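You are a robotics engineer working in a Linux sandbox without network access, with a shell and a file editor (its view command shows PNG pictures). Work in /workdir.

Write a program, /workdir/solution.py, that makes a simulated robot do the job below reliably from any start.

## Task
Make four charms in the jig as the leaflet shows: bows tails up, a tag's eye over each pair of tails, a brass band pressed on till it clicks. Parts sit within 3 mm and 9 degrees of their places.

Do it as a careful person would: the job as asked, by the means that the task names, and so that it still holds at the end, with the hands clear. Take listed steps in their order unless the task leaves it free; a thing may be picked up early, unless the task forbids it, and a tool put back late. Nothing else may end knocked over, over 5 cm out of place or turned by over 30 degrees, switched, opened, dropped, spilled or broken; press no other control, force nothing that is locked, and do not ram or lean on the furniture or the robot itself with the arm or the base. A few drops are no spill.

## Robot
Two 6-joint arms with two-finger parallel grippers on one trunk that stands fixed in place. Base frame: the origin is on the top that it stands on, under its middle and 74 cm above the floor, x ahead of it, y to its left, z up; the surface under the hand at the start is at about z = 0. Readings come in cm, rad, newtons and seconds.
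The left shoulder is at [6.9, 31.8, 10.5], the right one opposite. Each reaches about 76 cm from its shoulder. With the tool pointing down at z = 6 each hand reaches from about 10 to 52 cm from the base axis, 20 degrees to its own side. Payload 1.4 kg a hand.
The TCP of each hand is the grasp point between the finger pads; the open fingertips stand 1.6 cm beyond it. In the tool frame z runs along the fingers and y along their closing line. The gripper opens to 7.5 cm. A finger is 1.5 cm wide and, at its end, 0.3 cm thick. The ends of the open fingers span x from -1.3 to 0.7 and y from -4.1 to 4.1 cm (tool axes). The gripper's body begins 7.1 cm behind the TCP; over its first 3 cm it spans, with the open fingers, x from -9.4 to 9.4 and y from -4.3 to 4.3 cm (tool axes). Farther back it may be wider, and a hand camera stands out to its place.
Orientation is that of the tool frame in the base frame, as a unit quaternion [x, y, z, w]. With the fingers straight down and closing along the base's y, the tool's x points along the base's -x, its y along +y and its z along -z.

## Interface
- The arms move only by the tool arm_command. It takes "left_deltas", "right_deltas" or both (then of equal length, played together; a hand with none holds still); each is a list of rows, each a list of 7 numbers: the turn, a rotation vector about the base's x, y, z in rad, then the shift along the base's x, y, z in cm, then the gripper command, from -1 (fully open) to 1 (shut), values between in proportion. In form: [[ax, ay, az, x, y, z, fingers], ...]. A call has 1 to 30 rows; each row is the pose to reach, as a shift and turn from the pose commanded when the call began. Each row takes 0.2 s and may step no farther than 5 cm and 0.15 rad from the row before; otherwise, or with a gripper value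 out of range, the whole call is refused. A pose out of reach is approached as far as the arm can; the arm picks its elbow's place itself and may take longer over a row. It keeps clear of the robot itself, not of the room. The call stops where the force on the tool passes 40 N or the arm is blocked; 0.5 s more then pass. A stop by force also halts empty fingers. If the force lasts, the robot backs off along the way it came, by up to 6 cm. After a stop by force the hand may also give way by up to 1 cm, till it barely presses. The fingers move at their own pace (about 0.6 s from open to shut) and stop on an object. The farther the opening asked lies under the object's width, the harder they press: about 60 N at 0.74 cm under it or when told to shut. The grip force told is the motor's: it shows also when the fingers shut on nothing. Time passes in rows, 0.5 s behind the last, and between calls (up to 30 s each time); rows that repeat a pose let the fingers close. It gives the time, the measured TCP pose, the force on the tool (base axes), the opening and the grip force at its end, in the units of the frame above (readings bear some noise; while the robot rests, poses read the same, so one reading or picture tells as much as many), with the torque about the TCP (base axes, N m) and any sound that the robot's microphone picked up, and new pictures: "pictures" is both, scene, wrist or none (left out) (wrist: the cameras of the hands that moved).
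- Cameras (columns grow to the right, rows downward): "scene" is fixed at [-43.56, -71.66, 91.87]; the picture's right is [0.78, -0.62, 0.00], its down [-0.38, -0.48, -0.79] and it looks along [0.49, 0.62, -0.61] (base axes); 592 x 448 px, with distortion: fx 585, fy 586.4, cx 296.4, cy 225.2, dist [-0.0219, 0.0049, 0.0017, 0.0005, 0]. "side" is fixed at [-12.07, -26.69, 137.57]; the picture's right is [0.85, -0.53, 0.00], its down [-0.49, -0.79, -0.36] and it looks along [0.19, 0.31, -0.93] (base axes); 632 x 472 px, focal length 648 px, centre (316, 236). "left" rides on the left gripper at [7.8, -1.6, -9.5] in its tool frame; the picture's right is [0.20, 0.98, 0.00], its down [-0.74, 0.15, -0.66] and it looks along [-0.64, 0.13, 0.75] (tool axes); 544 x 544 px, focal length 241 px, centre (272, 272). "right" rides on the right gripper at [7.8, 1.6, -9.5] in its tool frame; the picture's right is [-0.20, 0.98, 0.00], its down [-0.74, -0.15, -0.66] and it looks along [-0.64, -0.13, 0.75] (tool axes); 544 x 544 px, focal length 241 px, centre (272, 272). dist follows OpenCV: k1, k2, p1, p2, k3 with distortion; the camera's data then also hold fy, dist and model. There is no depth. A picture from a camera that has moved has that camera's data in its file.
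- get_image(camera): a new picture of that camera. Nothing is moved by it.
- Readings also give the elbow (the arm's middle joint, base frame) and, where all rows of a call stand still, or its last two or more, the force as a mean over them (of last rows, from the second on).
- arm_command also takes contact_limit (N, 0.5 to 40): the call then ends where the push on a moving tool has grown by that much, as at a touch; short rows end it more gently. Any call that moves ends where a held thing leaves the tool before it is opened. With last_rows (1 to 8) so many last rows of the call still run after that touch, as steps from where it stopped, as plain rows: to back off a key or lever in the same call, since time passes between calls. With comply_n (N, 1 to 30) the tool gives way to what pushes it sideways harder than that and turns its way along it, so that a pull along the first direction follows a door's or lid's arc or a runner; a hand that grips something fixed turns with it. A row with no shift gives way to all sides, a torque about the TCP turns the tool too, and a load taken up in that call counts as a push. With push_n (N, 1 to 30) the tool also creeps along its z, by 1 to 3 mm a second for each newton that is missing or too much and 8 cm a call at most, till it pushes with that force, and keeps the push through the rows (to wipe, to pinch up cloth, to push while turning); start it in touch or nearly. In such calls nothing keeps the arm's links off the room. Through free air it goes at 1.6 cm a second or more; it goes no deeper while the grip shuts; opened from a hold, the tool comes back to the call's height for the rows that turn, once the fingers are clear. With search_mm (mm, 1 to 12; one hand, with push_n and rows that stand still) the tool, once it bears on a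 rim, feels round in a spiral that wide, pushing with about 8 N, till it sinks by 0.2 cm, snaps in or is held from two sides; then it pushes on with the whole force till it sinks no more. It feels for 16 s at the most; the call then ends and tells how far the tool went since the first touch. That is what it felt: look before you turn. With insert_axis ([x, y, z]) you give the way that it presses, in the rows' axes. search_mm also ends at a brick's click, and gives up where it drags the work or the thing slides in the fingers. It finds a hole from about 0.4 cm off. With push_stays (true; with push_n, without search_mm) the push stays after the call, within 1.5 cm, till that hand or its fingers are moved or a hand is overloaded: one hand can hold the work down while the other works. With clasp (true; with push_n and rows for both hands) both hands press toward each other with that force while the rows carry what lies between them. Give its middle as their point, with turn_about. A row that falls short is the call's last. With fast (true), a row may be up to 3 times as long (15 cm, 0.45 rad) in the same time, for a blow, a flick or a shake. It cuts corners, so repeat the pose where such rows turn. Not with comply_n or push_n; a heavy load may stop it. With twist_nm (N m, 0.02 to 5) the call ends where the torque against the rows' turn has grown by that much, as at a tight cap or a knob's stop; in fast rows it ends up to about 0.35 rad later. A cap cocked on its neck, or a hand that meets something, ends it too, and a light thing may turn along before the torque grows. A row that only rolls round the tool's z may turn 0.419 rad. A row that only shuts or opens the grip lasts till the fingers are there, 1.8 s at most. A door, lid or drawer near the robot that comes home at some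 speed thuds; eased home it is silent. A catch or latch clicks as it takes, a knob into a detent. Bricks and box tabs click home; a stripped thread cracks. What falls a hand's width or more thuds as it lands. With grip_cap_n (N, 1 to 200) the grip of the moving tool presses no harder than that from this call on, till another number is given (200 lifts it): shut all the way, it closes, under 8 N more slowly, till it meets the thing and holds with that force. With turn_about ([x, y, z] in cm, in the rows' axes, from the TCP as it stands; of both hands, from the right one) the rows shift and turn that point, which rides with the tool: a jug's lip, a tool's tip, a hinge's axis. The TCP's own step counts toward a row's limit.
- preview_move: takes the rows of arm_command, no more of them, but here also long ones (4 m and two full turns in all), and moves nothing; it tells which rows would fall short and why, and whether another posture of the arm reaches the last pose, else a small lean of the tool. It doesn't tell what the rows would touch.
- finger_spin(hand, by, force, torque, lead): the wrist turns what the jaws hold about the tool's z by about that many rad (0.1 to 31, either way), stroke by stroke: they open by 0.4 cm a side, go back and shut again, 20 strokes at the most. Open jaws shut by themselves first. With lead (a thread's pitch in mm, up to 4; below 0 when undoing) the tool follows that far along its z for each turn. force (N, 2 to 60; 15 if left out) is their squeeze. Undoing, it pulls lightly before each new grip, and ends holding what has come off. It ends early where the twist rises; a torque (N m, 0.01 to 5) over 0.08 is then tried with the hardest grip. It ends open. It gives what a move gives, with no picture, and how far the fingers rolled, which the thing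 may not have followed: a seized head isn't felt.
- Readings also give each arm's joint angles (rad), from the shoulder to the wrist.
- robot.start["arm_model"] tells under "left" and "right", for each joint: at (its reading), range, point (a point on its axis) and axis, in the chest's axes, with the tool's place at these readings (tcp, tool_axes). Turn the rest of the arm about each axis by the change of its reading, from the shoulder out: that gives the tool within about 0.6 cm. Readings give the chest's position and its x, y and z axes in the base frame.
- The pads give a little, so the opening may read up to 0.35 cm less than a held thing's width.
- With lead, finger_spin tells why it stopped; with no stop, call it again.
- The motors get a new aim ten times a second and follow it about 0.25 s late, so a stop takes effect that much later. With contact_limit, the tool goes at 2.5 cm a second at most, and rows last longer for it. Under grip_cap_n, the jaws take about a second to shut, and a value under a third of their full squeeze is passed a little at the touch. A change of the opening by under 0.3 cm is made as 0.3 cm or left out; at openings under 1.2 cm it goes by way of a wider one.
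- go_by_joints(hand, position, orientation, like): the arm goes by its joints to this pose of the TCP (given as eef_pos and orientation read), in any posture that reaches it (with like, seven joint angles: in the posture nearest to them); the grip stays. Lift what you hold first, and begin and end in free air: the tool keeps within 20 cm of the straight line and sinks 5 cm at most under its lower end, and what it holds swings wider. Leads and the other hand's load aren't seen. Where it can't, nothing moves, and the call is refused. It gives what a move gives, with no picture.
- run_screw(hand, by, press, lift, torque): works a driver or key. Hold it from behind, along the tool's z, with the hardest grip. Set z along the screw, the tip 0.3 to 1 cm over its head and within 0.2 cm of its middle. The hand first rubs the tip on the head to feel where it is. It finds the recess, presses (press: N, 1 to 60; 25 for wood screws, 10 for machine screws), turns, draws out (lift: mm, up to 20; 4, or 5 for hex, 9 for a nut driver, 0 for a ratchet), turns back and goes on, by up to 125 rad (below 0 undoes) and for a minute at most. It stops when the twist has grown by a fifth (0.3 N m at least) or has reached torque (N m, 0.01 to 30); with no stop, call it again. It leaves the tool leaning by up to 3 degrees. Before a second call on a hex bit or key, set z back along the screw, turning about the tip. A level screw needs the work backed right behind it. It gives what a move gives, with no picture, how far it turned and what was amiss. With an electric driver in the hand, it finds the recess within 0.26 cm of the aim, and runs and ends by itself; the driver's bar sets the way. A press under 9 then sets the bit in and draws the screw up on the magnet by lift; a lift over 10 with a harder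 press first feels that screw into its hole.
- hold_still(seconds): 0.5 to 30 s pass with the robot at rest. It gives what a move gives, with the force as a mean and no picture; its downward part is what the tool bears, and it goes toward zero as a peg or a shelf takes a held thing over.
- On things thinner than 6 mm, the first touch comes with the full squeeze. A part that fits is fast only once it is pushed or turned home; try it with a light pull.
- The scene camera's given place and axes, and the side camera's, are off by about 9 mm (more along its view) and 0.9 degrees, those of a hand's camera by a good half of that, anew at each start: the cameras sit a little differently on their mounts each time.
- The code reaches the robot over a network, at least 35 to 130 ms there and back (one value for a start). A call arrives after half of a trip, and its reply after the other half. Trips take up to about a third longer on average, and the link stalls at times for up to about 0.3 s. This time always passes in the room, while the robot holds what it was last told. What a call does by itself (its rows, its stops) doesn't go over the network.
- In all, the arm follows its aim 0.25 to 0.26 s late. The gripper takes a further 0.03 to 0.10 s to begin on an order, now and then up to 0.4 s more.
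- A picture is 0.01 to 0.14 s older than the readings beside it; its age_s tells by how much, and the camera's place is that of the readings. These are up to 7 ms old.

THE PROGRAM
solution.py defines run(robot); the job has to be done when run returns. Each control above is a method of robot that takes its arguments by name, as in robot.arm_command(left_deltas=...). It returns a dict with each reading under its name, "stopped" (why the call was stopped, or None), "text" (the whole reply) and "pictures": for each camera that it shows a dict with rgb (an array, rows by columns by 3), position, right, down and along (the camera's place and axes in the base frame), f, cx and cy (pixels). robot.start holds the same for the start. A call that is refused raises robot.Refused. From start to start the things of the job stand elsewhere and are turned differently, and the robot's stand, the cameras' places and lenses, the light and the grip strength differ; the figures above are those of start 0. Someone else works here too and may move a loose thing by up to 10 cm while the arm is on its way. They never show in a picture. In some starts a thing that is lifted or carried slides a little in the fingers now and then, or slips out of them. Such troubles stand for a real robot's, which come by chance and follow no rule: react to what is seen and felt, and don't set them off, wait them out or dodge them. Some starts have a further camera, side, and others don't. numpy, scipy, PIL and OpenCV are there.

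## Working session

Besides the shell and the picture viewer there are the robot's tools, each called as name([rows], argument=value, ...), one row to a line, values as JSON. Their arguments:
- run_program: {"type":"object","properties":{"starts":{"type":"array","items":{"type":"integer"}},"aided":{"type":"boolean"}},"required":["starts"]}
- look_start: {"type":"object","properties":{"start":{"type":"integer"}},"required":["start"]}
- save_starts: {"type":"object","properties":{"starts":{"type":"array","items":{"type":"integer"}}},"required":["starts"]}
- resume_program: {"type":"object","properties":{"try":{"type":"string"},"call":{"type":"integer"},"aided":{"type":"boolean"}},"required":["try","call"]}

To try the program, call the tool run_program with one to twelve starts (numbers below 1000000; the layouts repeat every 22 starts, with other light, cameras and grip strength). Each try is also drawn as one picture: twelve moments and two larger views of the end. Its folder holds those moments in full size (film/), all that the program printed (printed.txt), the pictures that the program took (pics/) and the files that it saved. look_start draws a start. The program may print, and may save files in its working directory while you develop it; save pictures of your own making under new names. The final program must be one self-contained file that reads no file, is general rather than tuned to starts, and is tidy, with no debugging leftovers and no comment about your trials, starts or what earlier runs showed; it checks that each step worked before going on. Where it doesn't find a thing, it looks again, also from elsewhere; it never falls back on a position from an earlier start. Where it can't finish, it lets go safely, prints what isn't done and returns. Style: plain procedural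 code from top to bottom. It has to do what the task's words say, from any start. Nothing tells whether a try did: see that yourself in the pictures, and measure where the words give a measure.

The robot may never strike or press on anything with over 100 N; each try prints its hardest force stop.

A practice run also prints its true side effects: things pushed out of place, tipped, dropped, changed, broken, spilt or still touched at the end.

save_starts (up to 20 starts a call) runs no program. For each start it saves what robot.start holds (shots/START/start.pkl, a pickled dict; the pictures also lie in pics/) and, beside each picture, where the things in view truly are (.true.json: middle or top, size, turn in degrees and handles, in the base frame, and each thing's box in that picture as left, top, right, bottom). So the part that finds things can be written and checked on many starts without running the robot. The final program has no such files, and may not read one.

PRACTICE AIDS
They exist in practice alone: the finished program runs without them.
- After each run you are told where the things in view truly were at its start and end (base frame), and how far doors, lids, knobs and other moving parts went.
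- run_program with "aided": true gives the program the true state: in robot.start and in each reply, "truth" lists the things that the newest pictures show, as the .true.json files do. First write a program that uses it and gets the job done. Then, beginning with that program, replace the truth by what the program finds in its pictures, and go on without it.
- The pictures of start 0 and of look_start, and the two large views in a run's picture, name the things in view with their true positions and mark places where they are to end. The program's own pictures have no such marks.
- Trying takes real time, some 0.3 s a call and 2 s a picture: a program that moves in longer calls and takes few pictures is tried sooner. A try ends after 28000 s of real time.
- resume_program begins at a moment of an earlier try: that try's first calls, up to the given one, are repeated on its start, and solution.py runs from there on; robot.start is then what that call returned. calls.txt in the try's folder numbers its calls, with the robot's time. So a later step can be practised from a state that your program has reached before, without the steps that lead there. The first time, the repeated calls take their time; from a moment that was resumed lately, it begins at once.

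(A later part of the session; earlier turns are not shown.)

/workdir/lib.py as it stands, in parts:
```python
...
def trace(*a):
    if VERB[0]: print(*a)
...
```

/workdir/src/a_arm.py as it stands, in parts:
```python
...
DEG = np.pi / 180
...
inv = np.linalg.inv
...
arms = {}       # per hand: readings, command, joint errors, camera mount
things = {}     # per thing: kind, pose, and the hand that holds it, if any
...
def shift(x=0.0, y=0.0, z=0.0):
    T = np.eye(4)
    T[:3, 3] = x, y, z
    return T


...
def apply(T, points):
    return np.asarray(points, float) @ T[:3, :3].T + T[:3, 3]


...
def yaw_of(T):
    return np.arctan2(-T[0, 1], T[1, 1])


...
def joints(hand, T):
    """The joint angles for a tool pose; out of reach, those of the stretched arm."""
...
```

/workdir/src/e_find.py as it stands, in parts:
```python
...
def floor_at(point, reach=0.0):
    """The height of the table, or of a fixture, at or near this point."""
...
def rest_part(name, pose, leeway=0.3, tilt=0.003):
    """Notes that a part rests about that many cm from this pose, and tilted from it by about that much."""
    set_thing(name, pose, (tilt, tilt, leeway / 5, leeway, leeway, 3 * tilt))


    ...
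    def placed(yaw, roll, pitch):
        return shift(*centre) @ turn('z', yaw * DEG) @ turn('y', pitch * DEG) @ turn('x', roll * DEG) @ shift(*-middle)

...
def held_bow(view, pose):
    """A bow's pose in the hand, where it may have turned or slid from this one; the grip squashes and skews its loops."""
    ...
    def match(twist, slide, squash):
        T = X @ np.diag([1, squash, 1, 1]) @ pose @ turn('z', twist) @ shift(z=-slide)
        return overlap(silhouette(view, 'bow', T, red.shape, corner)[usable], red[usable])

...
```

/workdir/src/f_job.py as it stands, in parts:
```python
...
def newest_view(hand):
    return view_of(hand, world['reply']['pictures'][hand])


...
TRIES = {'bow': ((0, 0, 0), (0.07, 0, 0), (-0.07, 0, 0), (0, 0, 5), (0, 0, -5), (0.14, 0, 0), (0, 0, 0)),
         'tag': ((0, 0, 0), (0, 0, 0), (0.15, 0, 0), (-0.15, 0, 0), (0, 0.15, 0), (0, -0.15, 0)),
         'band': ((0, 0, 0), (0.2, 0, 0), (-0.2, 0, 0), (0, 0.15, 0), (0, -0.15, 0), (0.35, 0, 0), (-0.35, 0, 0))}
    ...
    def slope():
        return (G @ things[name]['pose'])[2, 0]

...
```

```bash
cd /workdir; cat src/d_plan.py src/e_find.py
```

```text
# ---------------------------------------------------------------- keeping clear

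# Balls (x, y, z, radius) that fill a finger, y counted from its pad, and the rest of the hand.
FINGER_BALLS = np.array([(x, r, z, r) for z, r, xs in (
    (1.4, 0.16, (-0.5, -0.15, 0.15, 0.45)), (1.0, 0.2, (-0.8, -0.4, 0, 0.42)), (0.5, 0.24, (-1.2, -0.65, -0.1, 0.4)),
    (-0.2, 0.32, (-1.7, -1, -0.3, 0.35)), (-1.3, 0.45, (-2.5, -1.2, 0.2)), (-3, 0.9, (-3.6, -1.8, 0)),
    (-5.2, 1.4, (-5.2, -2.8, -0.5))) for x in xs])
BODY_BALLS = np.array([(x, y, -9.3, 2.8) for x in (-7, -4.4, -1.5) for y in (-2.6, 2.6)]
                      + [(-4.4, 0, -13, 4.2), (-4.4, 0, -16.6, 4.2)])
STAND = np.array([box(-6, 5.5, -5.5, 5.5, 0, 10), box(-30, 3, -3, 3, 0, 70)], float)
BASE_PLATE = np.array([box(-4.5, 4.5, -10.5, 10.5, 0, 0.3)], float)
BASE_CORE = np.array([box(-1, 1, -8.5, 8.5, 0, 5)], float)      # the robot keeps its hands 3 cm from this


def balls(hand, q, gap):
    """Balls (x, y, z, radius) that fill the hand, and those that fill the arm."""
    shoulder, elbow, end, tool = links(hand, q)
    fingers = [(FINGER_BALLS + [0, gap / 2, 0, 0]) * [1, side, 1, 1] for side in (-1, 1)]
    camera = [(7.8, -1.6 * SIDE[hand], -10.3, 2.7), (3.5, -SIDE[hand], -12, 1.6)]
    on_hand = np.vstack([*fingers, BODY_BALLS, camera])
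    on_hand[:, :3] = apply(tool, on_hand[:, :3])
    on_arm = [(*base_of(hand)[:2], 4.5, 4.3)]
    on_arm += [(*apply(shoulder, (0, 0, z)), r) for z, r in ((0, 4.7), (6, 3.2), (12, 3), (18, 3.5))]
    on_arm += [(*elbow[:3, 3], 5.5)] + [(*apply(elbow @ turn('y', BEND), (-6, 0, z)), 4) for z in (2, 9, 16)]
    on_arm += [(*end[:3, 3], 4.5), (*apply(end @ turn('y', q[3] + BEND), (-7, 0, DROP)), 4.2)]
    return on_hand, np.array(on_arm)


def gap_to_boxes(spheres, pose, boxes):
    centres = apply(inv(pose), spheres[:, :3])[:, None]
    outside = np.maximum(boxes[:, 0] - centres, centres - boxes[:, 1])
    distance = norm(np.maximum(outside, 0), axis=2) + np.minimum(outside.max(2), 0)
    return distance.min(1) - spheres[:, 3]


def gap_between(a, b):
    return (norm(a[:, None, :3] - b[:, :3], axis=2) - a[:, 3:] - b[:, 3]).min()


def other(hand):
    return HANDS[hand == 'left']


def held_by(hand):
    return next((name for name in things if things[name]['hand'] == hand), None)


def clearance(hand, q, gap, ignore=(), other_q=None):
    """The least room, in cm, round the arm at these joint angles."""
    on_hand, on_arm = balls(hand, q, gap)
    moving = np.vstack([on_hand, on_arm[3:]])
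    other_arm = np.vstack(balls(other(hand), arms[other(hand)]['q'] if other_q is None else other_q, 7.5))
    room = [(moving[:, 2] - moving[:, 3]).min(), gap_to_boxes(moving, EYE, STAND).min() - 0.5,
            gap_between(on_hand, on_arm[:5]) - 0.5, gap_between(moving, other_arm) - 4,
            world['left edge'] + 0.5 - (moving[:, 1] + moving[:, 3]).max()]
    base = shift(*base_of(HANDS[int(on_hand[0, 1] < 0)])[:2])
    if on_hand[:, 0].min() < base[0, 3] + 9:
        room += [gap_to_boxes(on_hand, base, BASE_PLATE).min(),
                 gap_to_boxes(balls(hand, q - arms[hand]['bias'], gap)[0], base, BASE_CORE).min() - 3]
    for name, thing in things.items():
        if name == 'leaflet':
            room.append(gap_to_boxes(moving, thing['pose'], SHAPES[name][0]).min() - 0.7)
        elif not thing['hand'] and name not in ignore and norm(thing['pose'][:3, 3] - on_hand[0, :3]) < 30:
            room.append(gap_to_boxes(on_hand, thing['pose'], SHAPES[thing['kind']][0]).min())
    return min(room)


def route(hand, goal):
    """Joint angles to pass through on the way to goal, or None."""
    arm = arms[hand]
    start = joints(hand, tool_pose(hand))
    gap = max(min(arm['gap'], 2.0), (1 - arm['grip']) * 3.76)
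    if spare_of(hand, goal).min() < 0 or clearance(hand, goal, gap) < 0:
        return None
    need = min(1.0, clearance(hand, start, gap) - 0.3, clearance(hand, goal, gap) - 0.3)
    lowest = min(forward(hand, start)[2, 3], forward(hand, goal)[2, 3], 10) - 0.7

    stops = [start, goal] + [polar(hand, swing * DEG, radius, height, lean * DEG) for swing in range(-100, 101, 20)
                             for radius, height, lean in ((18, 15, 0), (24, 16, 10), (32, 16, 20))]
    for q in (start, goal):
        stops += [polar(hand, q[0], radius, 15) for radius in (24, 18)]
        farther = shift(8 * np.cos(q[0]), 8 * np.sin(q[0]), 2) @ forward(hand, q)
        stops.append(within_limits(hand, joints(hand, farther), 0.06))
    known = {}

    def free(i, j):
        if (i, j) not in known:
            between = np.linspace(stops[i], stops[j], int(abs(stops[i] - stops[j]).max() / 0.07) + 3)[1:]
            known[i, j] = all(forward(hand, q)[2, 3] > lowest and clearance(hand, q, gap) > need for q in between)
        return known[i, j]

    vias = [i for i in range(2, len(stops)) if spare_of(hand, stops[i]).min() > 0]
    ways = [(0, 1)] + [(0, i, 1) for i in vias] + [(0, i, j, 1) for i in vias for j in vias if i != j]
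    ways.sort(key=lambda way: sum(0.3 + norm(stops[i] - stops[j]) for i, j in zip(way, way[1:])))
    for way in ways[:250]:
        if free(*way[-2:]) and all(free(i, j) for i, j in zip(way, way[1:])):
            return [stops[i] for i in way[1:]]
    return None


def travel(hand, goal, **options):
    """Takes the tool through free air to a pose; False if there is no way."""
    stops = route(hand, joints(hand, goal))
    trace('travel', hand, goal[:3, 3], stops and len(stops))
    if stops:
        play({hand: joint_path(hand, stops, 0.8 if held_by(hand) else 1.0)}, **options)
    return bool(stops)


def parking(hand):
    """The joint angles of the arm drawn in and turned as far from the other one as the room allows."""
    far_off = polar(other(hand), -SIDE[hand] * np.pi / 2, 20, 16)
    choices = [polar(hand, swing * DEG * SIDE[hand], 20, 16) for swing in (70, 55, 40, 25, 10, 0)]
    return next((q for q in choices if clearance(hand, q, 7.5, (), far_off) > 1.5), choices[-1])


def park(hand):
    q = within_limits(hand, arms[hand]['parking'], 0.06)
    require(norm(q - arms[hand]['q']) < 0.2 or travel(hand, forward(hand, q)), 'the idle arm has no way back')


# ---------------------------------------------------------------- grasps
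# A hold is the tool's pose in a part's frame. A way to move a part is its cost, the hold
# by which it is taken and the hold by which it is put down; these differ if it has to be stood up.

TIP_HEIGHT = {'bow': 2.15, 'tag': -0.3, 'band': 0.4}    # of the fingertips over the part's underside
PAD_HEIGHT = {'bow': 2.9, 'tag': 0.15, 'band': 0.7}     # of the middle of the hold
ASKEW_COST = {'bow': 0.3, 'tag': 1.5, 'band': 0.0}      # of a hold with the fingers not closing along y


def seat_in_jig(kind, station):
    x, z = {'bow': (POCKET_X, PLATE), 'tag': (POCKET_X - EYE_X, SEAT), 'band': (POCKET_X, SEAT + 0.3)}[kind]
    return shift(x, STATIONS[station], z)


def seat_of(kind, station):
    return pose_of('jig') @ seat_in_jig(kind, station)


def parts_at(station):
    return [name for name in things if things[name].get('station') == station]


def width_in(name, G):
    """How wide a part is between the fingers in that hold."""
    return {'bow': 0.4, 'tag': 1.8 + 3.4 * abs(G[0, 1]), 'band': 1.2}[things[name]['kind']]


def hold(kind, yaw, lean, depth):
    """The hold, in degrees, with the middle of the fingertips that far past the middle of the hold."""
    return shift(z=PAD_HEIGHT[kind]) @ downward(yaw * DEG, lean * DEG) @ shift(z=depth - TIP)


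def upright_hold(kind, yaw, lean, tip_height):
    drop = PAD_HEIGHT[kind] - tip_height - 0.6 * abs(np.sin(lean * DEG))
    return hold(kind, yaw, lean, drop / np.cos(lean * DEG))


def upright_ways(kind, on_rest=False):
    ways = []
    for yaw in range(0, 360, 90 if kind == 'tag' else 15):
        tip_height = max(TIP_HEIGHT[kind], 0.02 if not on_rest else -0.1 if yaw % 180 else -0.3)
        for lean in range(-40, 41, 10):
            for aside in (0, -0.3, 0.3) if kind == 'band' and abs(lean) < 25 else (0,):
                G = turn('z', yaw * DEG) @ shift(x=aside) @ upright_hold(kind, 0, lean, tip_height)
                ways.append((3 * abs(lean) * DEG + 5 * abs(aside) + ASKEW_COST[kind] * (yaw % 180 > 0), G, G))
    return ways


def righting_ways(pose):
    """Ways to stand up a bow: by its tails if it lies flat, by its knot if it is propped on a loop."""
    if pose[2, 0] < -0.7:
        return [(0.1 * (slant - lean), hold('bow', yaw, side * slant, 0), hold('bow', yaw, side * lean, 0))
                for yaw, side in ((0, 1), (180, -1)) for slant in (53, 57) for lean in (50, 45, 42)]
    roll, ways = np.arctan2(pose[2, 1], pose[2, 2]), []
    for side in (1, -1):
        for lean in (25, 32, 40):
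            take = shift(z=0.9) @ turn('x', -roll) @ downward(side * 90 * DEG, side * lean * DEG) @ shift(z=0.4 - TIP)
            ways += [(2 * left * DEG, take, shift(y=-2.3) @ turn('x', left * DEG) @ shift(y=2.3) @ take)
                     for left in (10, 25, 40, 50, 58)]
    return ways


def ways_for(name):
    thing = things[name]
    if not thing['lying']:
        return upright_ways(thing['kind'], 'home' in thing)
    if thing['kind'] == 'bow':
        return righting_ways(thing['pose'])
    ways = [(0, upright_hold('band', yaw, lean, 0.15), upright_hold('band', yaw, -lean, 0.15))
            for yaw in range(0, 360, 15) for lean in (-32, 32)]
    return [way for way in ways if abs((thing['pose'] @ way[1])[:3, 1] @ thing.get('tried', np.zeros(3))) < 0.55]


def spins_of(kind, pose):
    """The poses in which a part looks the same as in this one."""
    return [pose @ turn('z', yaw * DEG) for yaw in range(0, 360, {'bow': 180, 'tag': 360, 'band': 15}[kind])]


def above(hand, T):
    """The pose from which the tool goes down to T."""
    height = max(4.0, 10.5 - T[2, 3])
    q = joints(hand, shift(*(-0.6 * height * T[:2, 2]), height) @ T)
    return forward(hand, within_limits(hand, q, 0.08))


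def strain(hand, T, gap, ignore):
    """How awkward it is to work at a pose, the more so near one where work has failed; infinite if the arm can't."""
    q, idle, rooms = joints(hand, T), arms[other(hand)]['parking'], []
    for pose, need in ((T, 0.03), (above(hand, T), 0.2), (shift(z=3.5) @ T, 0.2)):
        there = joints(hand, pose)
        rooms.append(clearance(hand, there, gap, ignore, idle) if spare_of(hand, there).min() > 0.035 else -1)
        if rooms[-1] < need:
            return np.inf
    cramped = np.maximum(0.35 - spare_of(hand, q)[:-1], 0).sum()
    cost = 0.1 / (rooms[0] + 0.03) + 4 * cramped + 3 * max(1.1 - q[2], 0) + 0.1 * abs(q[5])
    return cost + sum(3 * np.exp(-norm(q - failed) / 0.4) for failed in arms[hand]['failed'])


def takings(name, source, ways):
    """The ways, each with its hand, in which a part can be taken from source; the easiest first."""
    found = [(cost + strain(hand, source @ take, width_in(name, take) + 1.0, [name]), hand, take, put)
             for cost, take, put in ways for hand in HANDS]
    return sorted([taking for taking in found if taking[0] < np.inf], key=lambda taking: taking[0])


def plan_transfer(name, choices, targets, station=None):
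    """The easiest of these takings to bring a part to one of the targets, or None."""
    best, least, known = None, np.inf, {}
    ignore = [name] + ([] if station is None else parts_at(station))
    for cost, hand, take, put in choices:
        for target in targets if cost < least else ():
            T = target @ put
            key = (hand, *T[:3].round(2).flat)
            if key not in known:
                known[key] = strain(hand, T, width_in(name, put) + 0.8, ignore) + 0.4 * (1 + T[0, 0])
            if cost + known[key] < least:
                least = cost + known[key]
                best = dict(cost=least, name=name, hand=hand, take=take, put=put, target=target, station=station)
    return best


def free_spots(near):
    """Places on the bare table with room all round, the nearest first."""
    bare = cv2.erode(world['green'].astype(np.uint8), np.ones((13, 13))) > 0
    spots = np.array([(x, y, 0, 3.6) for x, y in GRID[::5, ::5][bare[::5, ::5]] if 5 < x < 45]).reshape(-1, 4)
    for name, thing in things.items():
        if not thing['hand']:
            spots = spots[gap_to_boxes(spots, thing['pose'], SHAPES[thing['kind']][0]) > 0]
    return sorted(spots[:, :2], key=lambda spot: norm(spot - near))[:60]


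def plan_set_down(name, choices, station=None):
    """The easiest of these takings to stand a part on the table, or None.

    With a station, the place is one from which the part can go on to its seat there.
    """
    kind = things[name]['kind']
    onward = upright_ways(kind)
    seats = [pose_of(name)] if station is None else spins_of(kind, seat_of(kind, station))
    any_hold = [(cost, hand, G, G) for cost, G, _ in onward for hand in HANDS]
    if not choices or (station is not None and not plan_transfer(name, any_hold, seats, station)):
        return None
    best, least = None, np.inf
    for count, spot in enumerate(free_spots((pose_of(name) + seats[0])[:2, 3] / 2)):
        for yaw in ((0,) if kind == 'band' else (0, 35, -35, 70, -70)) if least > 3 + 0.4 * count else ():
            place = shift(*spot) @ turn('z', yaw * DEG)
            first = plan_transfer(name, choices, spins_of(kind, place @ shift(z=0.7 * (kind == 'tag'))))
            cost = first['cost'] if first else np.inf
            if cost < least and station is not None:
                second = plan_transfer(name, takings(name, place, onward), seats, station)
                cost += second['cost'] if second else np.inf
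            if cost < least:
                best, least = dict(first, place=place), cost
    return best


# ---------------------------------------------------------------- finding things
# A part with a home rests at a known pose on a fixture. Parts with less doubt are taken first:
# it is low for a bow or tag that has strayed, and grows when a part was poorly seen or has given trouble.

NEAR, FAR, INWARD = (20, 16, 0), (25, 20, 16 * DEG), (23, 16, -22 * DEG)    # radius, height, lean
ROUNDS = (((45,), (NEAR, FAR)), ((-55, -10, 30, 70), (NEAR, FAR)), ((-85, -35, 15, 60, 100), (INWARD, NEAR)))
RESTS = {'bow': ((0, 0), (0, 90), (90, 0), (129, 0)),                       # roll and pitch in degrees
         'tag': [(roll, pitch) for roll in (-25, 0, 25) for pitch in (0, 14, 28, 42)]}
STORES = {'holder': ('bow', SLOTS, 0.8), 'rest': ('tag', BERTHS, 1.8)}


def floor_at(point, reach=0.0):
    """The height of the table, or of a fixture, at or near this point."""
    top = 0.0
    for name in set(FIXTURES) & set(things):
        boxes = SHAPES[name][0]
        xy = apply(inv(pose_of(name)), point)[:2]
        near = norm(np.maximum(np.maximum(boxes[:, 0, :2] - xy, xy - boxes[:, 1, :2]), 0), axis=1) <= reach
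        top = max([top, *boxes[near, 1, 2]])
    return top


def rest_part(name, pose, leeway=0.3, tilt=0.003):
    """Notes that a part rests about that many cm from this pose, and tilted from it by about that much."""
    set_thing(name, pose, (tilt, tilt, leeway / 5, leeway, leeway, 3 * tilt))


def rest_stray(name, pose):
    """Notes where a fallen bow or tag lies; on or by a fixture its height and tilt are less sure."""
    rest_part(name, pose, 0.4, 0.13 if floor_at(pose[:3, 3], 2.0) else 0.015)
    things[name]['lying'] = things[name]['kind'] == 'bow' and pose[2, 2] < 0.8


def add_part(kind, pose, **facts):
    world['count'] += 1
    name = f"{kind} {world['count']}"
    rest_part(name, pose)
    things[name].update({'doubt': 0.0, 'lying': False, **facts})
    return name


def follow_home(name):
    fixture, place = things[name]['home']
    rest_part(name, pose_of(fixture) @ place, 0.3 if things[name]['kind'] == 'tag' else 0.1)


def loose_parts(kind):
    return [name for name in things if things[name]['kind'] == kind and 'station' not in things[name]]


def on_ray(view, uv, height):
    camera = camera_pose(view)
    ray = camera[:3, :3] @ [*((uv - view['centre']) / view['f']), 1]
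    return camera[:3, 3] + ray * (height - camera[2, 3]) / min(ray[2], -1e-3)


def silhouette(view, kind, X, shape, corner=(0, 0)):
    """The pixels of a window of the picture that a part covers, at pose X before the camera."""
    mask = np.zeros(shape, np.uint8)
    for hull in HULLS[kind]:
        uv = pixels(view, apply(X, hull)) - corner
        cv2.fillConvexPoly(mask, cv2.convexHull(np.rint(uv * 8).astype(np.int32)), 1, shift=3)
    return mask


def overlap(a, b):
    return np.count_nonzero(a & b) / (np.count_nonzero(a | b) + 1)


def on_leaflet(point, eye):
    """Whether the leaflet holds the point or lies between it and the eye."""
    pose, boxes = pose_of('leaflet'), SHAPES['leaflet'][0]
    return (gap_to_boxes(np.array([[*point, 0.3]]), pose, boxes)[0] < 0
            or behind(apply(inv(pose), [point]), apply(inv(pose), eye), boxes + [[-0.3], [0.3]])[0])


def blobs(view, kind):
    """The patches of a kind's colour and size in a picture, but for those of parts at their homes.

    Each has the spot on the table or a fixture over which it lies, its distance and its pixels.
    """
    colour, join, smallest, largest = ('brass', 5, 0.5, 1.7) if kind == 'band' else ('red', 13, 1.2, 4.0)
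    camera = camera_pose(view)
    mask = (colour_mask(view, colour) & ~gripper_mask(view)).astype(np.uint8)
    for name, thing in things.items():
        if 'home' in thing and (thing['kind'] == 'band') == (kind == 'band'):
            known = silhouette(view, thing['kind'], inv(camera) @ pose_of(name), mask.shape)
            mask[cv2.dilate(known, np.ones((17, 17))) > 0] = 0
    _, labels, stats, _ = cv2.connectedComponentsWithStats(cv2.morphologyEx(mask, cv2.MORPH_CLOSE, np.ones((join, join))))
    found = []
    for label, (left, top, columns, rows, area) in list(enumerate(stats))[1:]:
        for level in (0, PLATE, 1.6):
            point = on_ray(view, np.array([left + (columns - 1) / 2, top + (rows - 1) / 2]), level + 0.85)
            if floor_at(point, 0.4) < level + 0.15:
                break
        size = np.sqrt(area) * apply(inv(camera), point)[2] / view['f']
        distance = norm(point - camera[:3, 3])
        if (smallest < size < largest and distance < 60 and -8 < point[0] < 62
                and world['right edge'] < point[1] < world['left edge'] and not on_leaflet(point, camera[:3, 3])):
            found.append(dict(pose=shift(*point[:2], level), distance=distance, view=view, mask=mask * (labels == label)))
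    return found


def middle_of(mask):
    moments = cv2.moments(mask)
    return np.array([moments['m10'], moments['m01']]) / max(moments['m00'], 1)


def fit_stray(kind, group):
    """How well a bow or tag, in one of the ways it can rest, matches these patches of red, and its pose."""
    sights, A, b = [], 0.02 * np.eye(3), 0.02 * group[0]['pose'][:3, 3]
    for blob in group[:5]:
        view, uv = blob['view'], middle_of(blob['mask'])
        corner, eye = np.rint(uv).astype(int) - 56, camera_pose(view)[:3, 3]
        ray = on_ray(view, uv, 0) - eye
        across = (np.eye(3) - np.outer(ray, ray) / (ray @ ray)) * (20 / blob['distance']) ** 2
        A, b = A + across, b + across @ eye
        sights.append((view, inv(camera_pose(view)), corner, np.pad(blob['mask'], 56)[corner[1] + 56:, corner[0] + 56:][:112, :112]))
    centre, points = np.linalg.solve(A, b), np.vstack(HULLS[kind])
    middle = points.mean(0)
    rests = RESTS[kind] if kind == 'bow' or floor_at(centre, 2.0) else [(0, 0)]

    def placed(yaw, roll, pitch):
        return shift(*centre) @ turn('z', yaw * DEG) @ turn('y', pitch * DEG) @ turn('x', roll * DEG) @ shift(*-middle)

    def score(angles):
        shares = []
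        for view, X, corner, seen in sights:
            mask = silhouette(view, kind, X @ placed(*angles), seen.shape, corner)
            shares.append(overlap(np.roll(mask, np.rint(56 - middle_of(mask)).astype(int), (1, 0)), seen))
        return np.mean(sorted(shares)[-3:]) - 0.025 * np.count_nonzero(angles[1:]) * (kind == 'tag')

    yaw, *rest = max(((yaw, *rest) for rest in rests for yaw in range(0, 360, 15)), key=score)
    angles = max(((yaw + change, *rest) for change in range(-9, 10, 3)), key=score)
    pose = shift(z=max(floor_at(point) - point[2] for point in apply(placed(*angles), points))) @ placed(*angles)
    view, X, corner, seen = sights[0]
    height = apply(pose, middle)[2]
    drawn = middle_of(silhouette(view, kind, X @ pose, seen.shape, corner))
    trace('stray', kind, len(group), centre, angles, round(score(angles), 2), height)
    return score(angles), shift(*(on_ray(view, corner + middle_of(seen), height) - on_ray(view, corner + drawn, height))) @ pose


def sample(view, image, pose, points):
    uv = pixels(view, apply(inv(camera_pose(view)) @ pose, points)).astype(np.float32)
    return cv2.remap(image, uv[None, :, 0], uv[None, :, 1], cv2.INTER_LINEAR)[0]


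def eye_ahead(view, pose):
    """Whether the picture shows a tag's eye at the end where this pose has it, rather than at the other."""
    here, there = (sample(view, view['red'], pose, np.vstack([circle(0.1, 0.2, x), circle(0.22, 0.2, x)])) for x in (EYE_X, -EYE_X))
    trace('eye', here.min(), there.min())
    return here.min() <= there.min()


def looks_upright(view, name):
    """Whether a band shows the dark rim of its bore inside its top."""
    bore, top = (sample(view, view['rgb'][..., 0], pose_of(name), ring) for ring in (circle(0.2, 0.92), circle(0.5, 0.97)))
    trace('bore', name, np.median(bore / (top + 1)))
    return np.median(bore / (top + 1)) < 0.85


def held_bow(view, pose):
    """A bow's pose in the hand, where it may have turned or slid from this one; the grip squashes and skews its loops."""
    X = inv(arms[view['hand']]['mount'])
    corner = np.rint(pixels(view, apply(X @ pose, (0, 0, 0.9)))).astype(int) - 48
    window = np.s_[corner[1]:corner[1] + 96, corner[0]:corner[0] + 96]
    usable, red = ~gripper_mask(view)[window], colour_mask(view, 'red')[window]

    def match(twist, slide, squash):
        T = X @ np.diag([1, squash, 1, 1]) @ pose @ turn('z', twist) @ shift(z=-slide)
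        return overlap(silhouette(view, 'bow', T, red.shape, corner)[usable], red[usable])

    score, twist, slide = max((match(twist, slide, squash), twist, slide) for twist in np.arange(-45, 46, 1.5) * DEG
                              for slide in np.arange(-0.9, 1.3, 0.15) for squash in (0.58, 0.66, 0.85))
    skew = np.sin(2 * yaw_of(inv(pose)))
    twist -= 10 * DEG * skew
    trace('twist', round(score, 2), twist / DEG, round(slide, 2), yaw_of(inv(pose)) / DEG)
    turned, slid = abs(twist) > (3.5 + 3 * abs(skew)) * DEG, abs(slide) > 0.4
    if score > 0.65 and (turned or slid): trace('SLID', twist / DEG, slide)
    return pose @ turn('z', twist * turned) @ shift(z=-0.85 * slide * slid) if score > 0.65 else pose


def shows_part(view, kind, pose):
    """Whether a picture shows a part's colour where the part would be at that pose."""
    points = {'bow': [(0, 0, z) for z in (2.3, 2.7, 3.1, 3.5)] + [(0, y, 1.3) for y in (-1.7, -1.1, 1.1, 1.7)],
              'tag': [(x, y, 0.3) for x in (-2, -1, 0, 1) for y in (-0.5, 0.5)],
              'band': np.vstack([circle(0.45, 0.7), circle(0.45, 1.0)])}[kind]
    points = np.array(points)[in_sight(view, pixels(view, apply(inv(camera_pose(view)) @ pose, points)))]
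    mask = cv2.dilate(colour_mask(view, 'brass on red' if kind == 'band' else 'red').astype(np.float32), np.ones((3, 3)))
    share = sample(view, mask, pose, points).mean() if len(points) > 3 else 0.0
    trace('colour', kind, len(points), share)
    return share > 0.6


def find_parts(views, kind):
    """Notes the parts of a kind that the pictures show and that are not known yet."""
    groups = []
    for blob in sorted([blob for view in views for blob in blobs(view, kind)], key=lambda blob: blob['distance']):
        for group in groups:
            if apart(group[0]['pose'], blob['pose']) < (0.8 if kind == 'band' else 2) + blob['distance'] / 40:
                group.append(blob)
                break
        else:
            groups.append([blob])
    trace('parts', kind, [(g[0]['pose'][:3, 3].round(1), len(g)) for g in groups])
    for group in groups:
        score, pose = (0, group[0]['pose']) if kind == 'band' else fit_stray(kind, group)
        if kind == 'band' or (len(group) > 1 and score > max(0.35, fit_stray('bow' if kind == 'tag' else 'tag', group)[0])):
            doubt = 3 / len(group) ** 2 + 3 * sum(apart(pose, empty) < 2 for empty in world['empty']) - 8 * score
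            twins = [name for name in loose_parts(kind) if 'home' not in things[name]
                     and apart(pose, pose_of(name)) < (1.6 if kind == 'band' else 4)]
            name = twins[0] if twins else add_part(kind, pose, doubt=doubt)
            if kind != 'band':
                rest_stray(name, pose)


def find_jig(views):
    """Finds the jig in single pictures, since the arms' errors are not known yet."""
    seen = False
    for score, pose, view in sorted([(*best_match([view], 'jig'), view) for view in views], key=lambda match: -match[0]):
        if not seen:
            set_thing('jig', pose, ON_TABLE)
        seen |= score > 0.4 and align(view, 'jig', (16, 8, 4, 2), 0.7, best_match([view], 'jig')[1])
    if not seen:
        things.pop('jig', None)


def find_fixture(views, name):
    """Finds a thing that stands loose on the table, or finds it again if it was moved."""
    before = dict(things.get(name, {}))
    if before and sum(align(view, name, (10, 5, 2), 0.7) for view in views):
        return
    score, pose = best_match(views, name)
    trace('fixture', name, score, pose[:2, 3])
    if score < 0.62:
        return
    if before and name in STORES and pose[:3, 0] @ before['pose'][:3, 0] < 0:
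        pose = pose @ turn('z', np.pi)
    set_thing(name, pose, (0.001, 0.001, 0.06, 1, 1, 0.01))
    if not sum(align(view, name, (10, 5, 2), 0.7) for view in views):
        del things[name]
        things.update({name: before} if before else {})
    elif name in STORES and not before:
        kind, places, z = STORES[name]
        for x, y in places:
            add_part(kind, pose_of(name) @ shift(x, y, z), home=(name, shift(x, y, z)))


def take_stock(views, kind='band'):
    """Brings what is known of the table and of the things on it up to date."""
    if 'jig' not in things:
        find_jig(views)
    for name in ('leaflet', 'holder', 'rest') if 'jig' in things else ():
        find_fixture(views, name)
    world['green'] |= top_map(views, 'green', 0.0) > 0.3
    across = GRID[0, world['green'][(GRID[:, 0, 0] > 0) & (GRID[:, 0, 0] < 65)].sum(0) * CELL > 4, 1]
    world['left edge'], world['right edge'] = across.max(initial=40), across.min(initial=-40)
    for name in things:
        if 'home' in things[name]:
            follow_home(name)
    for hand in HANDS:
        arms[hand]['parking'] = parking(hand)
    for wanted in {'band', kind} if 'leaflet' in things else ():
        find_parts(views, wanted)


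def look_round(swings, rings):
    """Takes pictures with each arm turned by these angles toward its own side."""
    views = []
    for hand in HANDS[::-1]:
        park(other(hand))
        arms[hand]['grip'] = -1.0
        for q in [polar(hand, swing * DEG * SIDE[hand], *ring) for swing in swings for ring in rings]:
            if clearance(hand, q, 7.5) > 1.5 and travel(hand, forward(hand, q), pictures='wrist'):
                views.append(view_of(hand, world['reply']['pictures'][hand]))
    return views


def first_look():
    """Draws both arms in and looks ahead and inward, where the arms have room at any stand."""
    play({hand: joint_path(hand, [polar(hand, arms[hand]['q'][0], *NEAR)]) for hand in HANDS})
    views = []
    for left, right in (((0, FAR), (0, FAR)), ((0, NEAR), (35, FAR)), ((0, NEAR), (65, NEAR)), ((-35, FAR), (0, NEAR)),
                        ((-65, NEAR), (0, NEAR))):
        goals = {hand: polar(hand, swing * DEG, *ring) for hand, (swing, ring) in zip(HANDS, (left, right))}
        moves = {hand: joint_path(hand, [q]) for hand, q in goals.items() if norm(q - arms[hand]['q']) > 0.1}
        reply = play(moves, pictures='wrist')
        views += [view_of(hand, reply['pictures'][hand]) for hand in moves]
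    return views


def survey():
    """Looks round, more widely each time, until everything is found."""
    views = first_look()
    for hand in HANDS:
        share = calibrate_mount(hand, [view for view in views if view['hand'] == hand])
        trace('mount', hand, share)
    take_stock(views)
    for swings, rings in ROUNDS:
        for name in loose_parts('band'):
            del things[name]
        views += look_round(swings, rings)
        take_stock(views)
        missing = {*FIXTURES, 'leaflet'} - set(things)
        if not missing and len(loose_parts('band')) >= len(STATIONS):
            break
    require(not missing, f"the {' and the '.join(sorted(missing))} could not be found")
```

```bash
cd /workdir; cat src/f_job.py
```

```text
# ---------------------------------------------------------------- fine moves

def newest_view(hand):
    return view_of(hand, world['reply']['pictures'][hand])


def look(hand, name=None):
    """Learns from the hand's newest picture; gives the fixtures that it shows, and the named part if it does."""
    view = newest_view(hand)
    near = [fixture for fixture in FIXTURES if norm((pose_of(fixture) - tool_pose(hand))[:2, 3]) < 30]
    seen = [fixture for fixture in near if align(view, fixture, search=(0.7, 1.4))]
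    return seen + ([name] if name and align(view, name, (6, 3, 2), 0.45) else [])


def move(hand, goal, step=2.0):
    """Goes straight to a pose nearby, making up for the joints' known errors and their friction."""
    arm = arms[hand]
    change = joints(hand, goal) - joints(hand, tool_pose(hand))
    lag = 0.4 * (joints(hand, arm['aim']) - arm['q']) + 0.0045 * np.tanh(change / 0.008)
    q = np.clip(arm['q'] + change + lag, LIMITS[:, 0] + 0.005, LIMITS[:, 1] - 0.005)
    play({hand: line_path(hand, forward(hand, q), step)}, pictures='wrist')


def miss_of(hand, goal):
    return ((tool_pose(hand) - goal) @ shift(z=TIP))[:3, 3]


def servo(hand, goal_of, name, tolerance, tries):
    """Moves and looks until the tool is at a goal that the pictures refine; gives the things last seen."""
    for _ in range(tries):
        move(hand, goal_of())
        seen = look(hand, name)
        miss = miss_of(hand, goal_of())
        trace('miss', miss, arms[hand]['force'], seen)
        if norm(miss[:2]) < tolerance and abs(miss[2]) < 1.5 * tolerance:
            break
    return seen


def set_fingers(hand, gap, **options):
    arms[hand]['grip'] = grip_for(gap)
    play({hand: [arms[hand]['aim']] * 2}, pictures='wrist', **options)


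def rise(hand):
    start = tool_pose(hand)
    move(hand, shift(z=2.2) @ start, 0.8)
    move(hand, above(hand, start))


# ---------------------------------------------------------------- taking a part

SQUEEZE = {'bow': 15, 'tag': 200, 'band': 200}


def find_again(hand, name):
    """Checks, from above a part, that it is there or has been moved nearby, and learns its exact place."""
    thing, kind, view, seen = things[name], things[name]['kind'], newest_view(hand), look(hand)
    if 'home' in thing:
        require(thing['home'][0] in seen, f"the {thing['home'][0]} is not where it was")
        follow_home(name)
        return align(view, name, (6, 3, 2), 0.45, search=(0.4,)) or shows_part(view, kind, pose_of(name))
    if kind != 'band':
        found = align(view, name, (8, 4, 2), 0.5, search=(0.4, 0.8, 1.2))
        if found and kind == 'tag' and not eye_ahead(view, thing['pose']):
            rest_stray(name, thing['pose'] @ turn('z', np.pi))
        return found
    known = [pose_of(part) for part in loose_parts(kind)]
    unclaimed = [(apart(blob['pose'], thing['pose']), blob['pose']) for blob in blobs(view, kind)
                 if min(apart(blob['pose'], P) for P in known) >= min(apart(blob['pose'], thing['pose']), 2.0)]
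    distance, pose = min(unclaimed, key=lambda found: found[0], default=(np.inf, None))
    if distance > 2.5 and align(view, name, (6, 3, 2), 0.6, search=(0.4,)):
        return True
    if distance < 12:
        rest_part(name, pose)
        align(view, name, (6, 3, 2), 0.45)
    return distance < 12


def still_there(hand, name, seen):
    thing, view = things[name], newest_view(hand)
    if thing['kind'] == 'band':
        return name in seen or any(apart(blob['pose'], thing['pose']) < 0.6 for blob in blobs(view, 'band'))
    return name in seen or shows_part(view, thing['kind'], pose_of(name))


def holding(hand, name):
    width = things[name]['width']
    return width - 0.32 < arms[hand]['gap'] < width + (0.45 if things[name]['lying'] else 0.2)


def confirm(hand, name):
    """Finds a part again from above it, or else forgets its place."""
    kind, there = things[name]['kind'], find_again(hand, name)
    if not there and ('home' not in things[name] or things[name]['doubt'] >= 3):
        world['empty'].append(things.pop(name)['pose'])
    require(there, f'the {kind} is not where it was')


def approach(plan):
    """Brings the open fingers to just over a part; False if a close look shows that it needs another plan."""
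    name, hand, G = plan['name'], plan['hand'], plan['take']
    thing, kind, planned = things[name], things[name]['kind'], pose_of(name)
    plan['at'] = planned @ G
    thing['width'] = width_in(name, G)
    park(other(hand))
    arms[hand]['grip'] = grip_for(thing['width'] + 1.0)
    require(travel(hand, above(hand, planned @ G), pictures='wrist'), f'no way leads to the {kind}')
    confirm(hand, name)
    q = joints(hand, pose_of(name) @ G)
    if (apart(planned, pose_of(name)) > 2.5 or norm(to_vector(inv(planned) @ pose_of(name))[:3]) > 0.35
            or spare_of(hand, q).min() < 0.01 or clearance(hand, q, thing['width'] + 1.0, [name]) < -0.1):
        return False
    for height, tolerance, tries in ((4.0, 0.5, 1), (1.8, 0.2, 3)):
        there = still_there(hand, name, servo(hand, lambda: shift(z=height) @ pose_of(name) @ G, name, tolerance, tries))
        fallen = there and kind == 'band' and height > 2 and not thing['lying'] and not looks_upright(newest_view(hand), name)
        if fallen or not there:
            trace('LYING' if fallen else 'GONE', name)
            thing['lying'] |= fallen
            move(hand, above(hand, pose_of(name) @ G))
            confirm(hand, name)
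            return False
    return True


def pick(plan):
    """Takes up the part that the fingers are over."""
    name, hand, G = plan['name'], plan['hand'], plan['take']
    kind = things[name]['kind']
    servo(hand, lambda: pose_of(name) @ G, name, 0.12, 4)
    if kind == 'tag' and 'home' not in things[name]:
        move(hand, shift(z=-0.25) @ pose_of(name) @ G)
    set_fingers(hand, 0, grip_cap_n=SQUEEZE[kind])
    require(holding(hand, name), f'the fingers missed the {kind}')
    look(hand)
    off = to_vector(inv(tool_pose(hand)) @ pose_of(name) @ G)
    trace('closed', name, arms[hand]['gap'], off)
    gripped = to_pose(off * [0, 1, kind == 'bow', 1, 0, 1]) @ inv(plan['put'])
    set_thing(name, gripped, (0.01, 0.01, 0.01, 0.1, 0.1, 0.1), hand)
    if 'home' in things[name]:
        loosen(things[name].pop('home')[0])
    rise(hand)
    require(holding(hand, name), f'the {kind} slipped')
    plan['at'] = plan['target'] @ plan['put']


# ---------------------------------------------------------------- placing a part

ENTRY = {'bow': 0.9, 'tag': 2.2, 'band': 1.9}       # height over its seat at which a part meets the jig or the tails
DESCENT = {'bow': (0.6, 0.3, 0), 'tag': (1.95, 1.6, 1.0, 0.4, 0), 'band': (1.6, 1.1, 0.3)}
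# For each try at a seat: the shift along the tool's x and y, and the turn in degrees.
TRIES = {'bow': ((0, 0, 0), (0.07, 0, 0), (-0.07, 0, 0), (0, 0, 5), (0, 0, -5), (0.14, 0, 0), (0, 0, 0)),
         'tag': ((0, 0, 0), (0, 0, 0), (0.15, 0, 0), (-0.15, 0, 0), (0, 0.15, 0), (0, -0.15, 0)),
         'band': ((0, 0, 0), (0.2, 0, 0), (-0.2, 0, 0), (0, 0.15, 0), (0, -0.15, 0), (0.35, 0, 0), (-0.35, 0, 0))}


def set_down(plan):
    """Stands the held part on the table."""
    name, hand = plan['name'], plan['hand']
    goal = plan['target'] @ plan['put']
    fingertips = apply(goal, [(-0.6, 0, TIP), (0.6, 0, TIP)])[:, 2].min()
    goal = shift(z=-min(plan['target'][2, 3], fingertips)) @ goal
    require(travel(hand, above(hand, goal), pictures='wrist'), 'no way leads to a free place')
    require(holding(hand, name), f"the {things[name]['kind']} slipped")
    servo(hand, lambda: shift(z=1.2) @ goal, None, 0.25, 2)
    servo(hand, lambda: shift(z=-0.1) @ goal, None, 0.2, 2)
    set_fingers(hand, things[name]['width'] + 1.0)
    rest_part(name, plan['place'], 0.5)
    things[name].update(lying=False, tried=goal[:3, 1])
    rise(hand)


def track(hand, name):
    """Follows a held tag, which pivots between the pads if it is pushed."""
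    if things[name]['kind'] == 'tag':
        set_thing(name, things[name]['pose'], (0.02, 0.1, 0.01, 0.1, 0.05, 0.05), hand)
        ok = align(newest_view(hand), name)
        trace('track', ok, things[name]['pose'][:3, 3], things[name]['pose'][2, 0])


def insert(plan):
    """Lowers the held part into its seat, unless it slips out first; where it is stopped, tries again a little aside."""
    name, hand, station, G = plan['name'], plan['hand'], plan['station'], plan['put']
    kind = things[name]['kind']
    spin = turn('z', yaw_of(inv(seat_of(kind, station)) @ plan['target']))
    key = (EYE_X if kind == 'tag' else 0, 0, 0)

    def goal(height, change=EYE):
        seat = seat_of(kind, station) @ change @ spin
        T = seat @ turn('z', -yaw_of(G @ things[name]['pose'])) @ G
        return shift(*(apply(seat @ shift(z=height), key) - apply(T @ things[name]['pose'], key))) @ T

    def slope():
        return (G @ things[name]['pose'])[2, 0]

    require(travel(hand, above(hand, goal(0)), pictures='wrist'), 'no way leads to the jig')
    look(hand)
    for *aside, angle in TRIES[kind]:
        change = shift(*(spin @ G)[:2, :2] @ aside) @ turn('z', angle * DEG)
        if not holding(hand, name):
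            return
        track(hand, name)
        level = inv(things[name]['pose'])
        if abs(slope()) > 0.06 and strain(hand, plan['target'] @ level, things[name]['width'] + 0.8, parts_at(station)) < np.inf:
            G = level
        require(abs(slope()) < 0.3, f'the {kind} has turned in the fingers')
        seen = servo(hand, lambda: goal(ENTRY[kind] + 1.2, change), None, 0.25, 2)
        require('jig' in seen, 'the jig is not to be seen')
        track(hand, name)
        if kind == 'bow':
            things[name]['pose'] = held_bow(newest_view(hand), things[name]['pose'])
        servo(hand, lambda: goal(ENTRY[kind] + 0.3, change), None, 0.08, 6)
        if not holding(hand, name):
            return
        before = slope()
        for height in DESCENT[kind]:
            wanted = change if kind == 'bow' or height > ENTRY[kind] - 0.5 else EYE
            move(hand, goal(height, wanted), 0.4)
            look(hand)
            track(hand, name)
            short = miss_of(hand, goal(height))
            trace('down', name, height, short, arms[hand]['force'])
            if short[2] > (0.55 if height else 0.45) or (slope() - before > 0.12 and height > 0.9):
                trace('BLOCKED', name, height, short, round(before, 2), round(slope(), 2))
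                move(hand, goal(ENTRY[kind] + 0.8, change), 0.8)
                break
        else:
            return
    raise RuntimeError(f'the {kind} does not go in')


def press(hand):
    """Pushes the held band down, a little harder each time, until it clicks."""
    arm = arms[hand]
    for _ in range(16):
        if world['clicked'] or world['reply']['stopped'] or arm['force'][2] > 34:
            break
        step = 0.5 if arm['force'][2] < 24 else 0.25
        play({hand: line_path(hand, shift(z=-step) @ arm['aim'], step / 2)}, may_stop=True)
        trace('press', arm['force'], arm['read'][:3, 3], world['clicked'])
    trace('pressed', arm['force'][2], world['clicked'])
    play({hand: line_path(hand, shift(z=-0.3) @ arm['read'], 1.0)})


def grip_again(plan):
    """Takes hold of a band that sits on the tails and has not clicked, a little higher up."""
    hand, spin = plan['hand'], turn('z', yaw_of(inv(pose_of('jig')) @ plan['target']))
    for height, tolerance in ((4.0, 0.5), (2.2, 0.15), (0.35, 0.15)):
        servo(hand, lambda: shift(z=height) @ seat_of('band', plan['station']) @ spin @ plan['put'], None, tolerance, 3)
    set_fingers(hand, 0)


def leave_seated(plan):
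    """Lets a part go, draws back and checks that the pictures show it in its seat."""
    name, hand, station = plan['name'], plan['hand'], plan['station']
    thing, kind = things[name], things[name]['kind']
    set_fingers(hand, thing['width'] + 0.9)
    thing.update(home=('jig', seat_in_jig(kind, station)), doubt=0.0)
    follow_home(name)
    seen = look(hand, name)
    rise(hand)
    seen += look(hand, name)
    off = to_vector(inv(seat_of(kind, station)) @ pose_of(name))
    trace('result', name, name in seen, off)
    askew = kind != 'band' and name in seen and norm(off[3:]) > 0.4
    if not (world['clicked'] or shows_part(newest_view(hand), kind, pose_of(name) if askew else seat_of(kind, station))):
        del things[name]
        raise RuntimeError(f'the {kind} did not reach its seat')
    if askew:
        del thing['home']
        raise RuntimeError(f'the {kind} sits askew')
    thing['station'] = station


def seat_part(plan):
    """Puts the held part in its seat, and presses a band home; gives what is left undone, or None."""
    name, hand = plan['name'], plan['hand']
    world['clicked'] = False
    insert(plan)
    if things[name]['kind'] != 'band':
        return leave_seated(plan)
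    for attempt in range(3):
        if attempt:
            trace('SILENT')
            grip_again(plan)
        if holding(hand, name):
            press(hand)
        leave_seated(plan)
        if world['clicked']:
            return None
    return 'the band did not click'


# ---------------------------------------------------------------- the job

KINDS = ('bow', 'tag', 'band')
ORDER = [(kind, 0) for kind in KINDS] + [(kind, station) for kind in KINDS for station in (1, 2, 3)]


def choose(kind, station):
    """A plan for the next move: straight to the seat if one of the parts allows it, else to the table."""
    for name in things:
        if 'home' in things[name]:
            follow_home(name)
    names = sorted(loose_parts(kind), key=lambda name: things[name]['doubt'])
    seats = spins_of(kind, seat_of(kind, station))
    choices = {name: takings(name, pose_of(name), ways_for(name)) for name in names}
    plans = [plan_transfer(name, choices[name], seats, station) for name in names if not things[name]['lying']]
    best = min(filter(None, plans), key=lambda plan: plan['cost'] + things[plan['name']]['doubt'], default=None)
    limit = things[best['name']]['doubt'] - 4 if best else np.inf
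    names.sort(key=lambda name: things[name]['doubt'] + norm((pose_of(name) - seats[0])[:2, 3]) / 30)
    relays = (plan_set_down(name, choices[name], station) for name in names if things[name]['doubt'] < limit)
    return next(filter(None, relays), best)


def band_in_the_way():
    """A plan to move a band that lies on or against the jig to the open table, or None."""
    for name in loose_parts('band'):
        room = gap_to_boxes(np.array([[*pose_of(name)[:3, 3], 0]]), pose_of('jig'), SHAPES['jig'][0])[0]
        if room < 1.5 and things[name]['doubt'] < 4.5:
            plan = plan_set_down(name, takings(name, pose_of(name), ways_for(name)), 1)
            if plan:
                return plan
    return None


def free_hands(station=None):
    """After trouble: lifts the hands, and puts down what they still hold."""
    for hand in HANDS:
        name = held_by(hand)
        if name and not holding(hand, name):
            del things[name]
            name = None
        if not name and arms[hand]['grip'] > 0.9:
            set_fingers(hand, arms[hand]['gap'] + 1.0)
        if tool_pose(hand)[2, 3] < 8.5:
            rise(hand)
        if name:
            choices = [(0, hand, *[inv(things[name]['pose'])] * 2)]
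            plan = plan_set_down(name, choices, station) or plan_set_down(name, choices)
            require(plan, 'there is no free place on the table')
            set_down(plan)


def fit_part(kind, station):
    """Brings a part of that kind to its seat; gives what went wrong, or None."""
    troubles = []
    searched = True
    for _ in range(20):
        plan = None
        try:
            if not searched:
                free_hands(station)
                take_stock(look_round(*ROUNDS[2 - len(troubles) % 2]), kind)
                searched = True
            plan = (kind != 'band' and band_in_the_way()) or choose(kind, station)
            require(plan, f'no {kind} within reach was found')
            trace('plan', plan['name'], plan['station'], plan['hand'], plan['cost'], plan['take'][:3, 2], plan['target'][:3, 3])
            if not approach(plan):
                trace('REPLAN', plan['name'])
                things[plan['name']]['doubt'] += 0.3
                continue
            pick(plan)
            if plan['station'] is not None:
                return seat_part(plan)
            trace('RELAY', plan['name'])
            set_down(plan)
        except (RuntimeError, world['robot'].Refused) as trouble:
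            trace('TROUBLE', kind, station, trouble)
            troubles.append(str(trouble))
            searched = False
            if plan and plan['name'] in things:
                things[plan['name']]['doubt'] += 3
                arms[plan['hand']]['failed'].append(joints(plan['hand'], plan['at']))
            if len(troubles) > 5:
                break
    return troubles[-1] if troubles else f'no {kind} could be taken'


def run(robot):
    begin(robot)
    todo = list(ORDER)
    try:
        survey()
        for kind, station in ORDER:
            if not any(step[1] == station for step in todo[:todo.index((kind, station))]):
                trouble = fit_part(kind, station)
                if trouble:
                    print(f'Charm {station + 1} has no {kind}: {trouble}.')
                    free_hands()
                else:
                    todo.remove((kind, station))
        for hand in HANDS:
            park(hand)
    except (RuntimeError, robot.Refused) as trouble:
        print(f'Stopped: {trouble}.')
    if todo:
        print('Not done: ' + ', '.join(f'the {kind} of charm {station + 1}' for kind, station in todo) + '.')
```

```bash
cd /workdir; cp -r src old/src_021; python3 - <<'EOF'
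import re
def sub(f,a,b):
    s=open(f).read(); assert s.count(a)==1,(f,a,s.count(a)); open(f,'w').write(s.replace(a,b))
E='src/e_find.py'; F='src/f_job.py'; D='src/d_plan.py'
# 1
sub(E,"""    score, twist, slide = max((match(twist, slide, squash), twist, slide) for twist in np.arange(-45, 46, 1.5) * DEG
                              for slide in np.arange(-0.9, 1.3, 0.15) for squash in (0.58, 0.66, 0.85))
    skew = np.sin(2 * yaw_of(inv(pose)))
    twist -= 10 * DEG * skew
    trace('twist', round(score, 2), twist / DEG, round(slide, 2), yaw_of(inv(pose)) / DEG)
    turned, slid = abs(twist) > (3.5 + 3 * abs(skew)) * DEG, abs(slide) > 0.4
""","""    score, twist, slide = max((match(twist, slide, squash), twist, slide) for twist in np.arange(-45, 46, 1.5) * DEG
                              for slide in np.arange(-0.9, 1.3, 0.15) for squash in (0.58, 0.66, 0.85))
    skew = np.sin(2 * yaw_of(inv(pose)))
    twist -= 10 * DEG * skew
    trace('twist', round(score, 2), twist / DEG, round(slide, 2), yaw_of(inv(pose)) / DEG)
    turned, slid = abs(twist) > (3.5 + 3 * abs(skew)) * DEG, slide > 0.4
""")
sub(F,"""        if kind == 'bow':
            things[name]['pose'] = held_bow(newest_view(hand), things[name]['pose'])""",
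"""        if kind == 'bow' and abs(G[1, 1]) > 0.6:
            things[name]['pose'] = held_bow(newest_view(hand), things[name]['pose'])""")
# 2
sub(F,"    for *aside, angle in TRIES[kind]:\n","    for count, (*aside, angle) in enumerate(TRIES[kind]):\n")
sub(F,"""            if short[2] > (0.55 if height else 0.45) or (slope() - before > 0.12 and height > 0.9):""",
"""            leeway = 0.55 if height else 0.45 + 0.05 * count * (kind == 'bow')
            if short[2] > leeway or (slope() - before > 0.12 and height > 0.9):""")
# 3
sub(F,"""                arms[plan['hand']]['failed'].append(joints(plan['hand'], plan['at']))""",
"""                if len(troubles) > 1:
                    arms[plan['hand']]['failed'].append(joints(plan['hand'], plan['at']))""")
# 4
sub(E,"""    rest_part(name, pose, 0.4, 0.13 if floor_at(pose[:3, 3], 2.0) else 0.015)
    things[name]['lying'] = things[name]['kind'] == 'bow' and pose[2, 2] < 0.8
""","""    uneven = floor_at(pose[:3, 3], 2.0) > 0
    rest_part(name, pose, 0.4, 0.13 if uneven else 0.015)
    things[name]['lying'] = uneven if things[name]['kind'] == 'tag' else pose[2, 2] < 0.8
""")
sub(D,"    if not thing['lying']:\n        return upright_ways","    if not thing['lying'] or thing['kind'] == 'tag':\n        return upright_ways")
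# 6
sub(E,"""    pose = shift(z=max(floor_at(point) - point[2] for point in apply(placed(*angles), points))) @ placed(*angles)
""","""    rise = max(floor_at(point) - point[2] for point in apply(placed(*angles), points)) + 0.12 * (kind == 'bow')
    pose = shift(z=rise) @ placed(*angles)
""".replace('rise','lift'))
EOF
grep -n "leave_seated" -A22 src/f_job.py | sed -n 1,24p; cat x_drop.py
```

```text
256:def leave_seated(plan):
257-    """Lets a part go, draws back and checks that the pictures show it in its seat."""
258-    name, hand, station = plan['name'], plan['hand'], plan['station']
259-    thing, kind = things[name], things[name]['kind']
260-    set_fingers(hand, thing['width'] + 0.9)
261-    thing.update(home=('jig', seat_in_jig(kind, station)), doubt=0.0)
262-    follow_home(name)
263-    seen = look(hand, name)
264-    rise(hand)
265-    seen += look(hand, name)
266-    off = to_vector(inv(seat_of(kind, station)) @ pose_of(name))
267-    trace('result', name, name in seen, off)
268-    askew = kind != 'band' and name in seen and norm(off[3:]) > 0.4
269-    if not (world['clicked'] or shows_part(newest_view(hand), kind, pose_of(name) if askew else seat_of(kind, station))):
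270-        del things[name]
271-        raise RuntimeError(f'the {kind} did not reach its seat')
272-    if askew:
273-        del thing['home']
274-        raise RuntimeError(f'the {kind} sits askew')
275-    thing['station'] = station
276-
277-
278-def seat_part(plan):
--

_travel = travel
_dropped = set()
def travel(hand, goal, **options):
    name = held_by(hand)
    if name and things[name]['kind'] not in _dropped and (things[name]['kind'] != 'band' or 'tag' in _dropped):
        _dropped.add(things[name]['kind'])
        rng = np.random.default_rng(int(abs(world['robot'].start['right_eef_pos'][0] * 1000 + world['robot'].start['left_eef_pos'][1] * 100)) + len(_dropped))
        path = joint_path(hand, route(hand, joints(hand, goal)), 0.8)
        n = max(1, int(rng.uniform(0.15, 0.8) * len(path)))
        play({hand: path[:n]})
        grip = arms[hand]['grip']
        arms[hand]['grip'] = grip_for(arms[hand]['gap'] + 0.8); play({hand: [arms[hand]['aim']] * 3})
        arms[hand]['grip'] = grip; play({hand: [arms[hand]['aim']] * 3}, pictures='both')
        trace('DROP', name, tool_pose(hand)[:3, 3])
        world['only'] = set(things)
        raise RuntimeError('the arm was stopped')
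    return _travel(hand, goal, **options)
_choose = choose
def choose(kind, station):
    if kind == 'band' and 'band' in _dropped:
        for n in loose_parts('band'):
            if n in world['only']: things[n]['doubt'] = max(things[n]['doubt'], 9)
    return _choose(kind, station)
ORDER = ORDER[:2]
```

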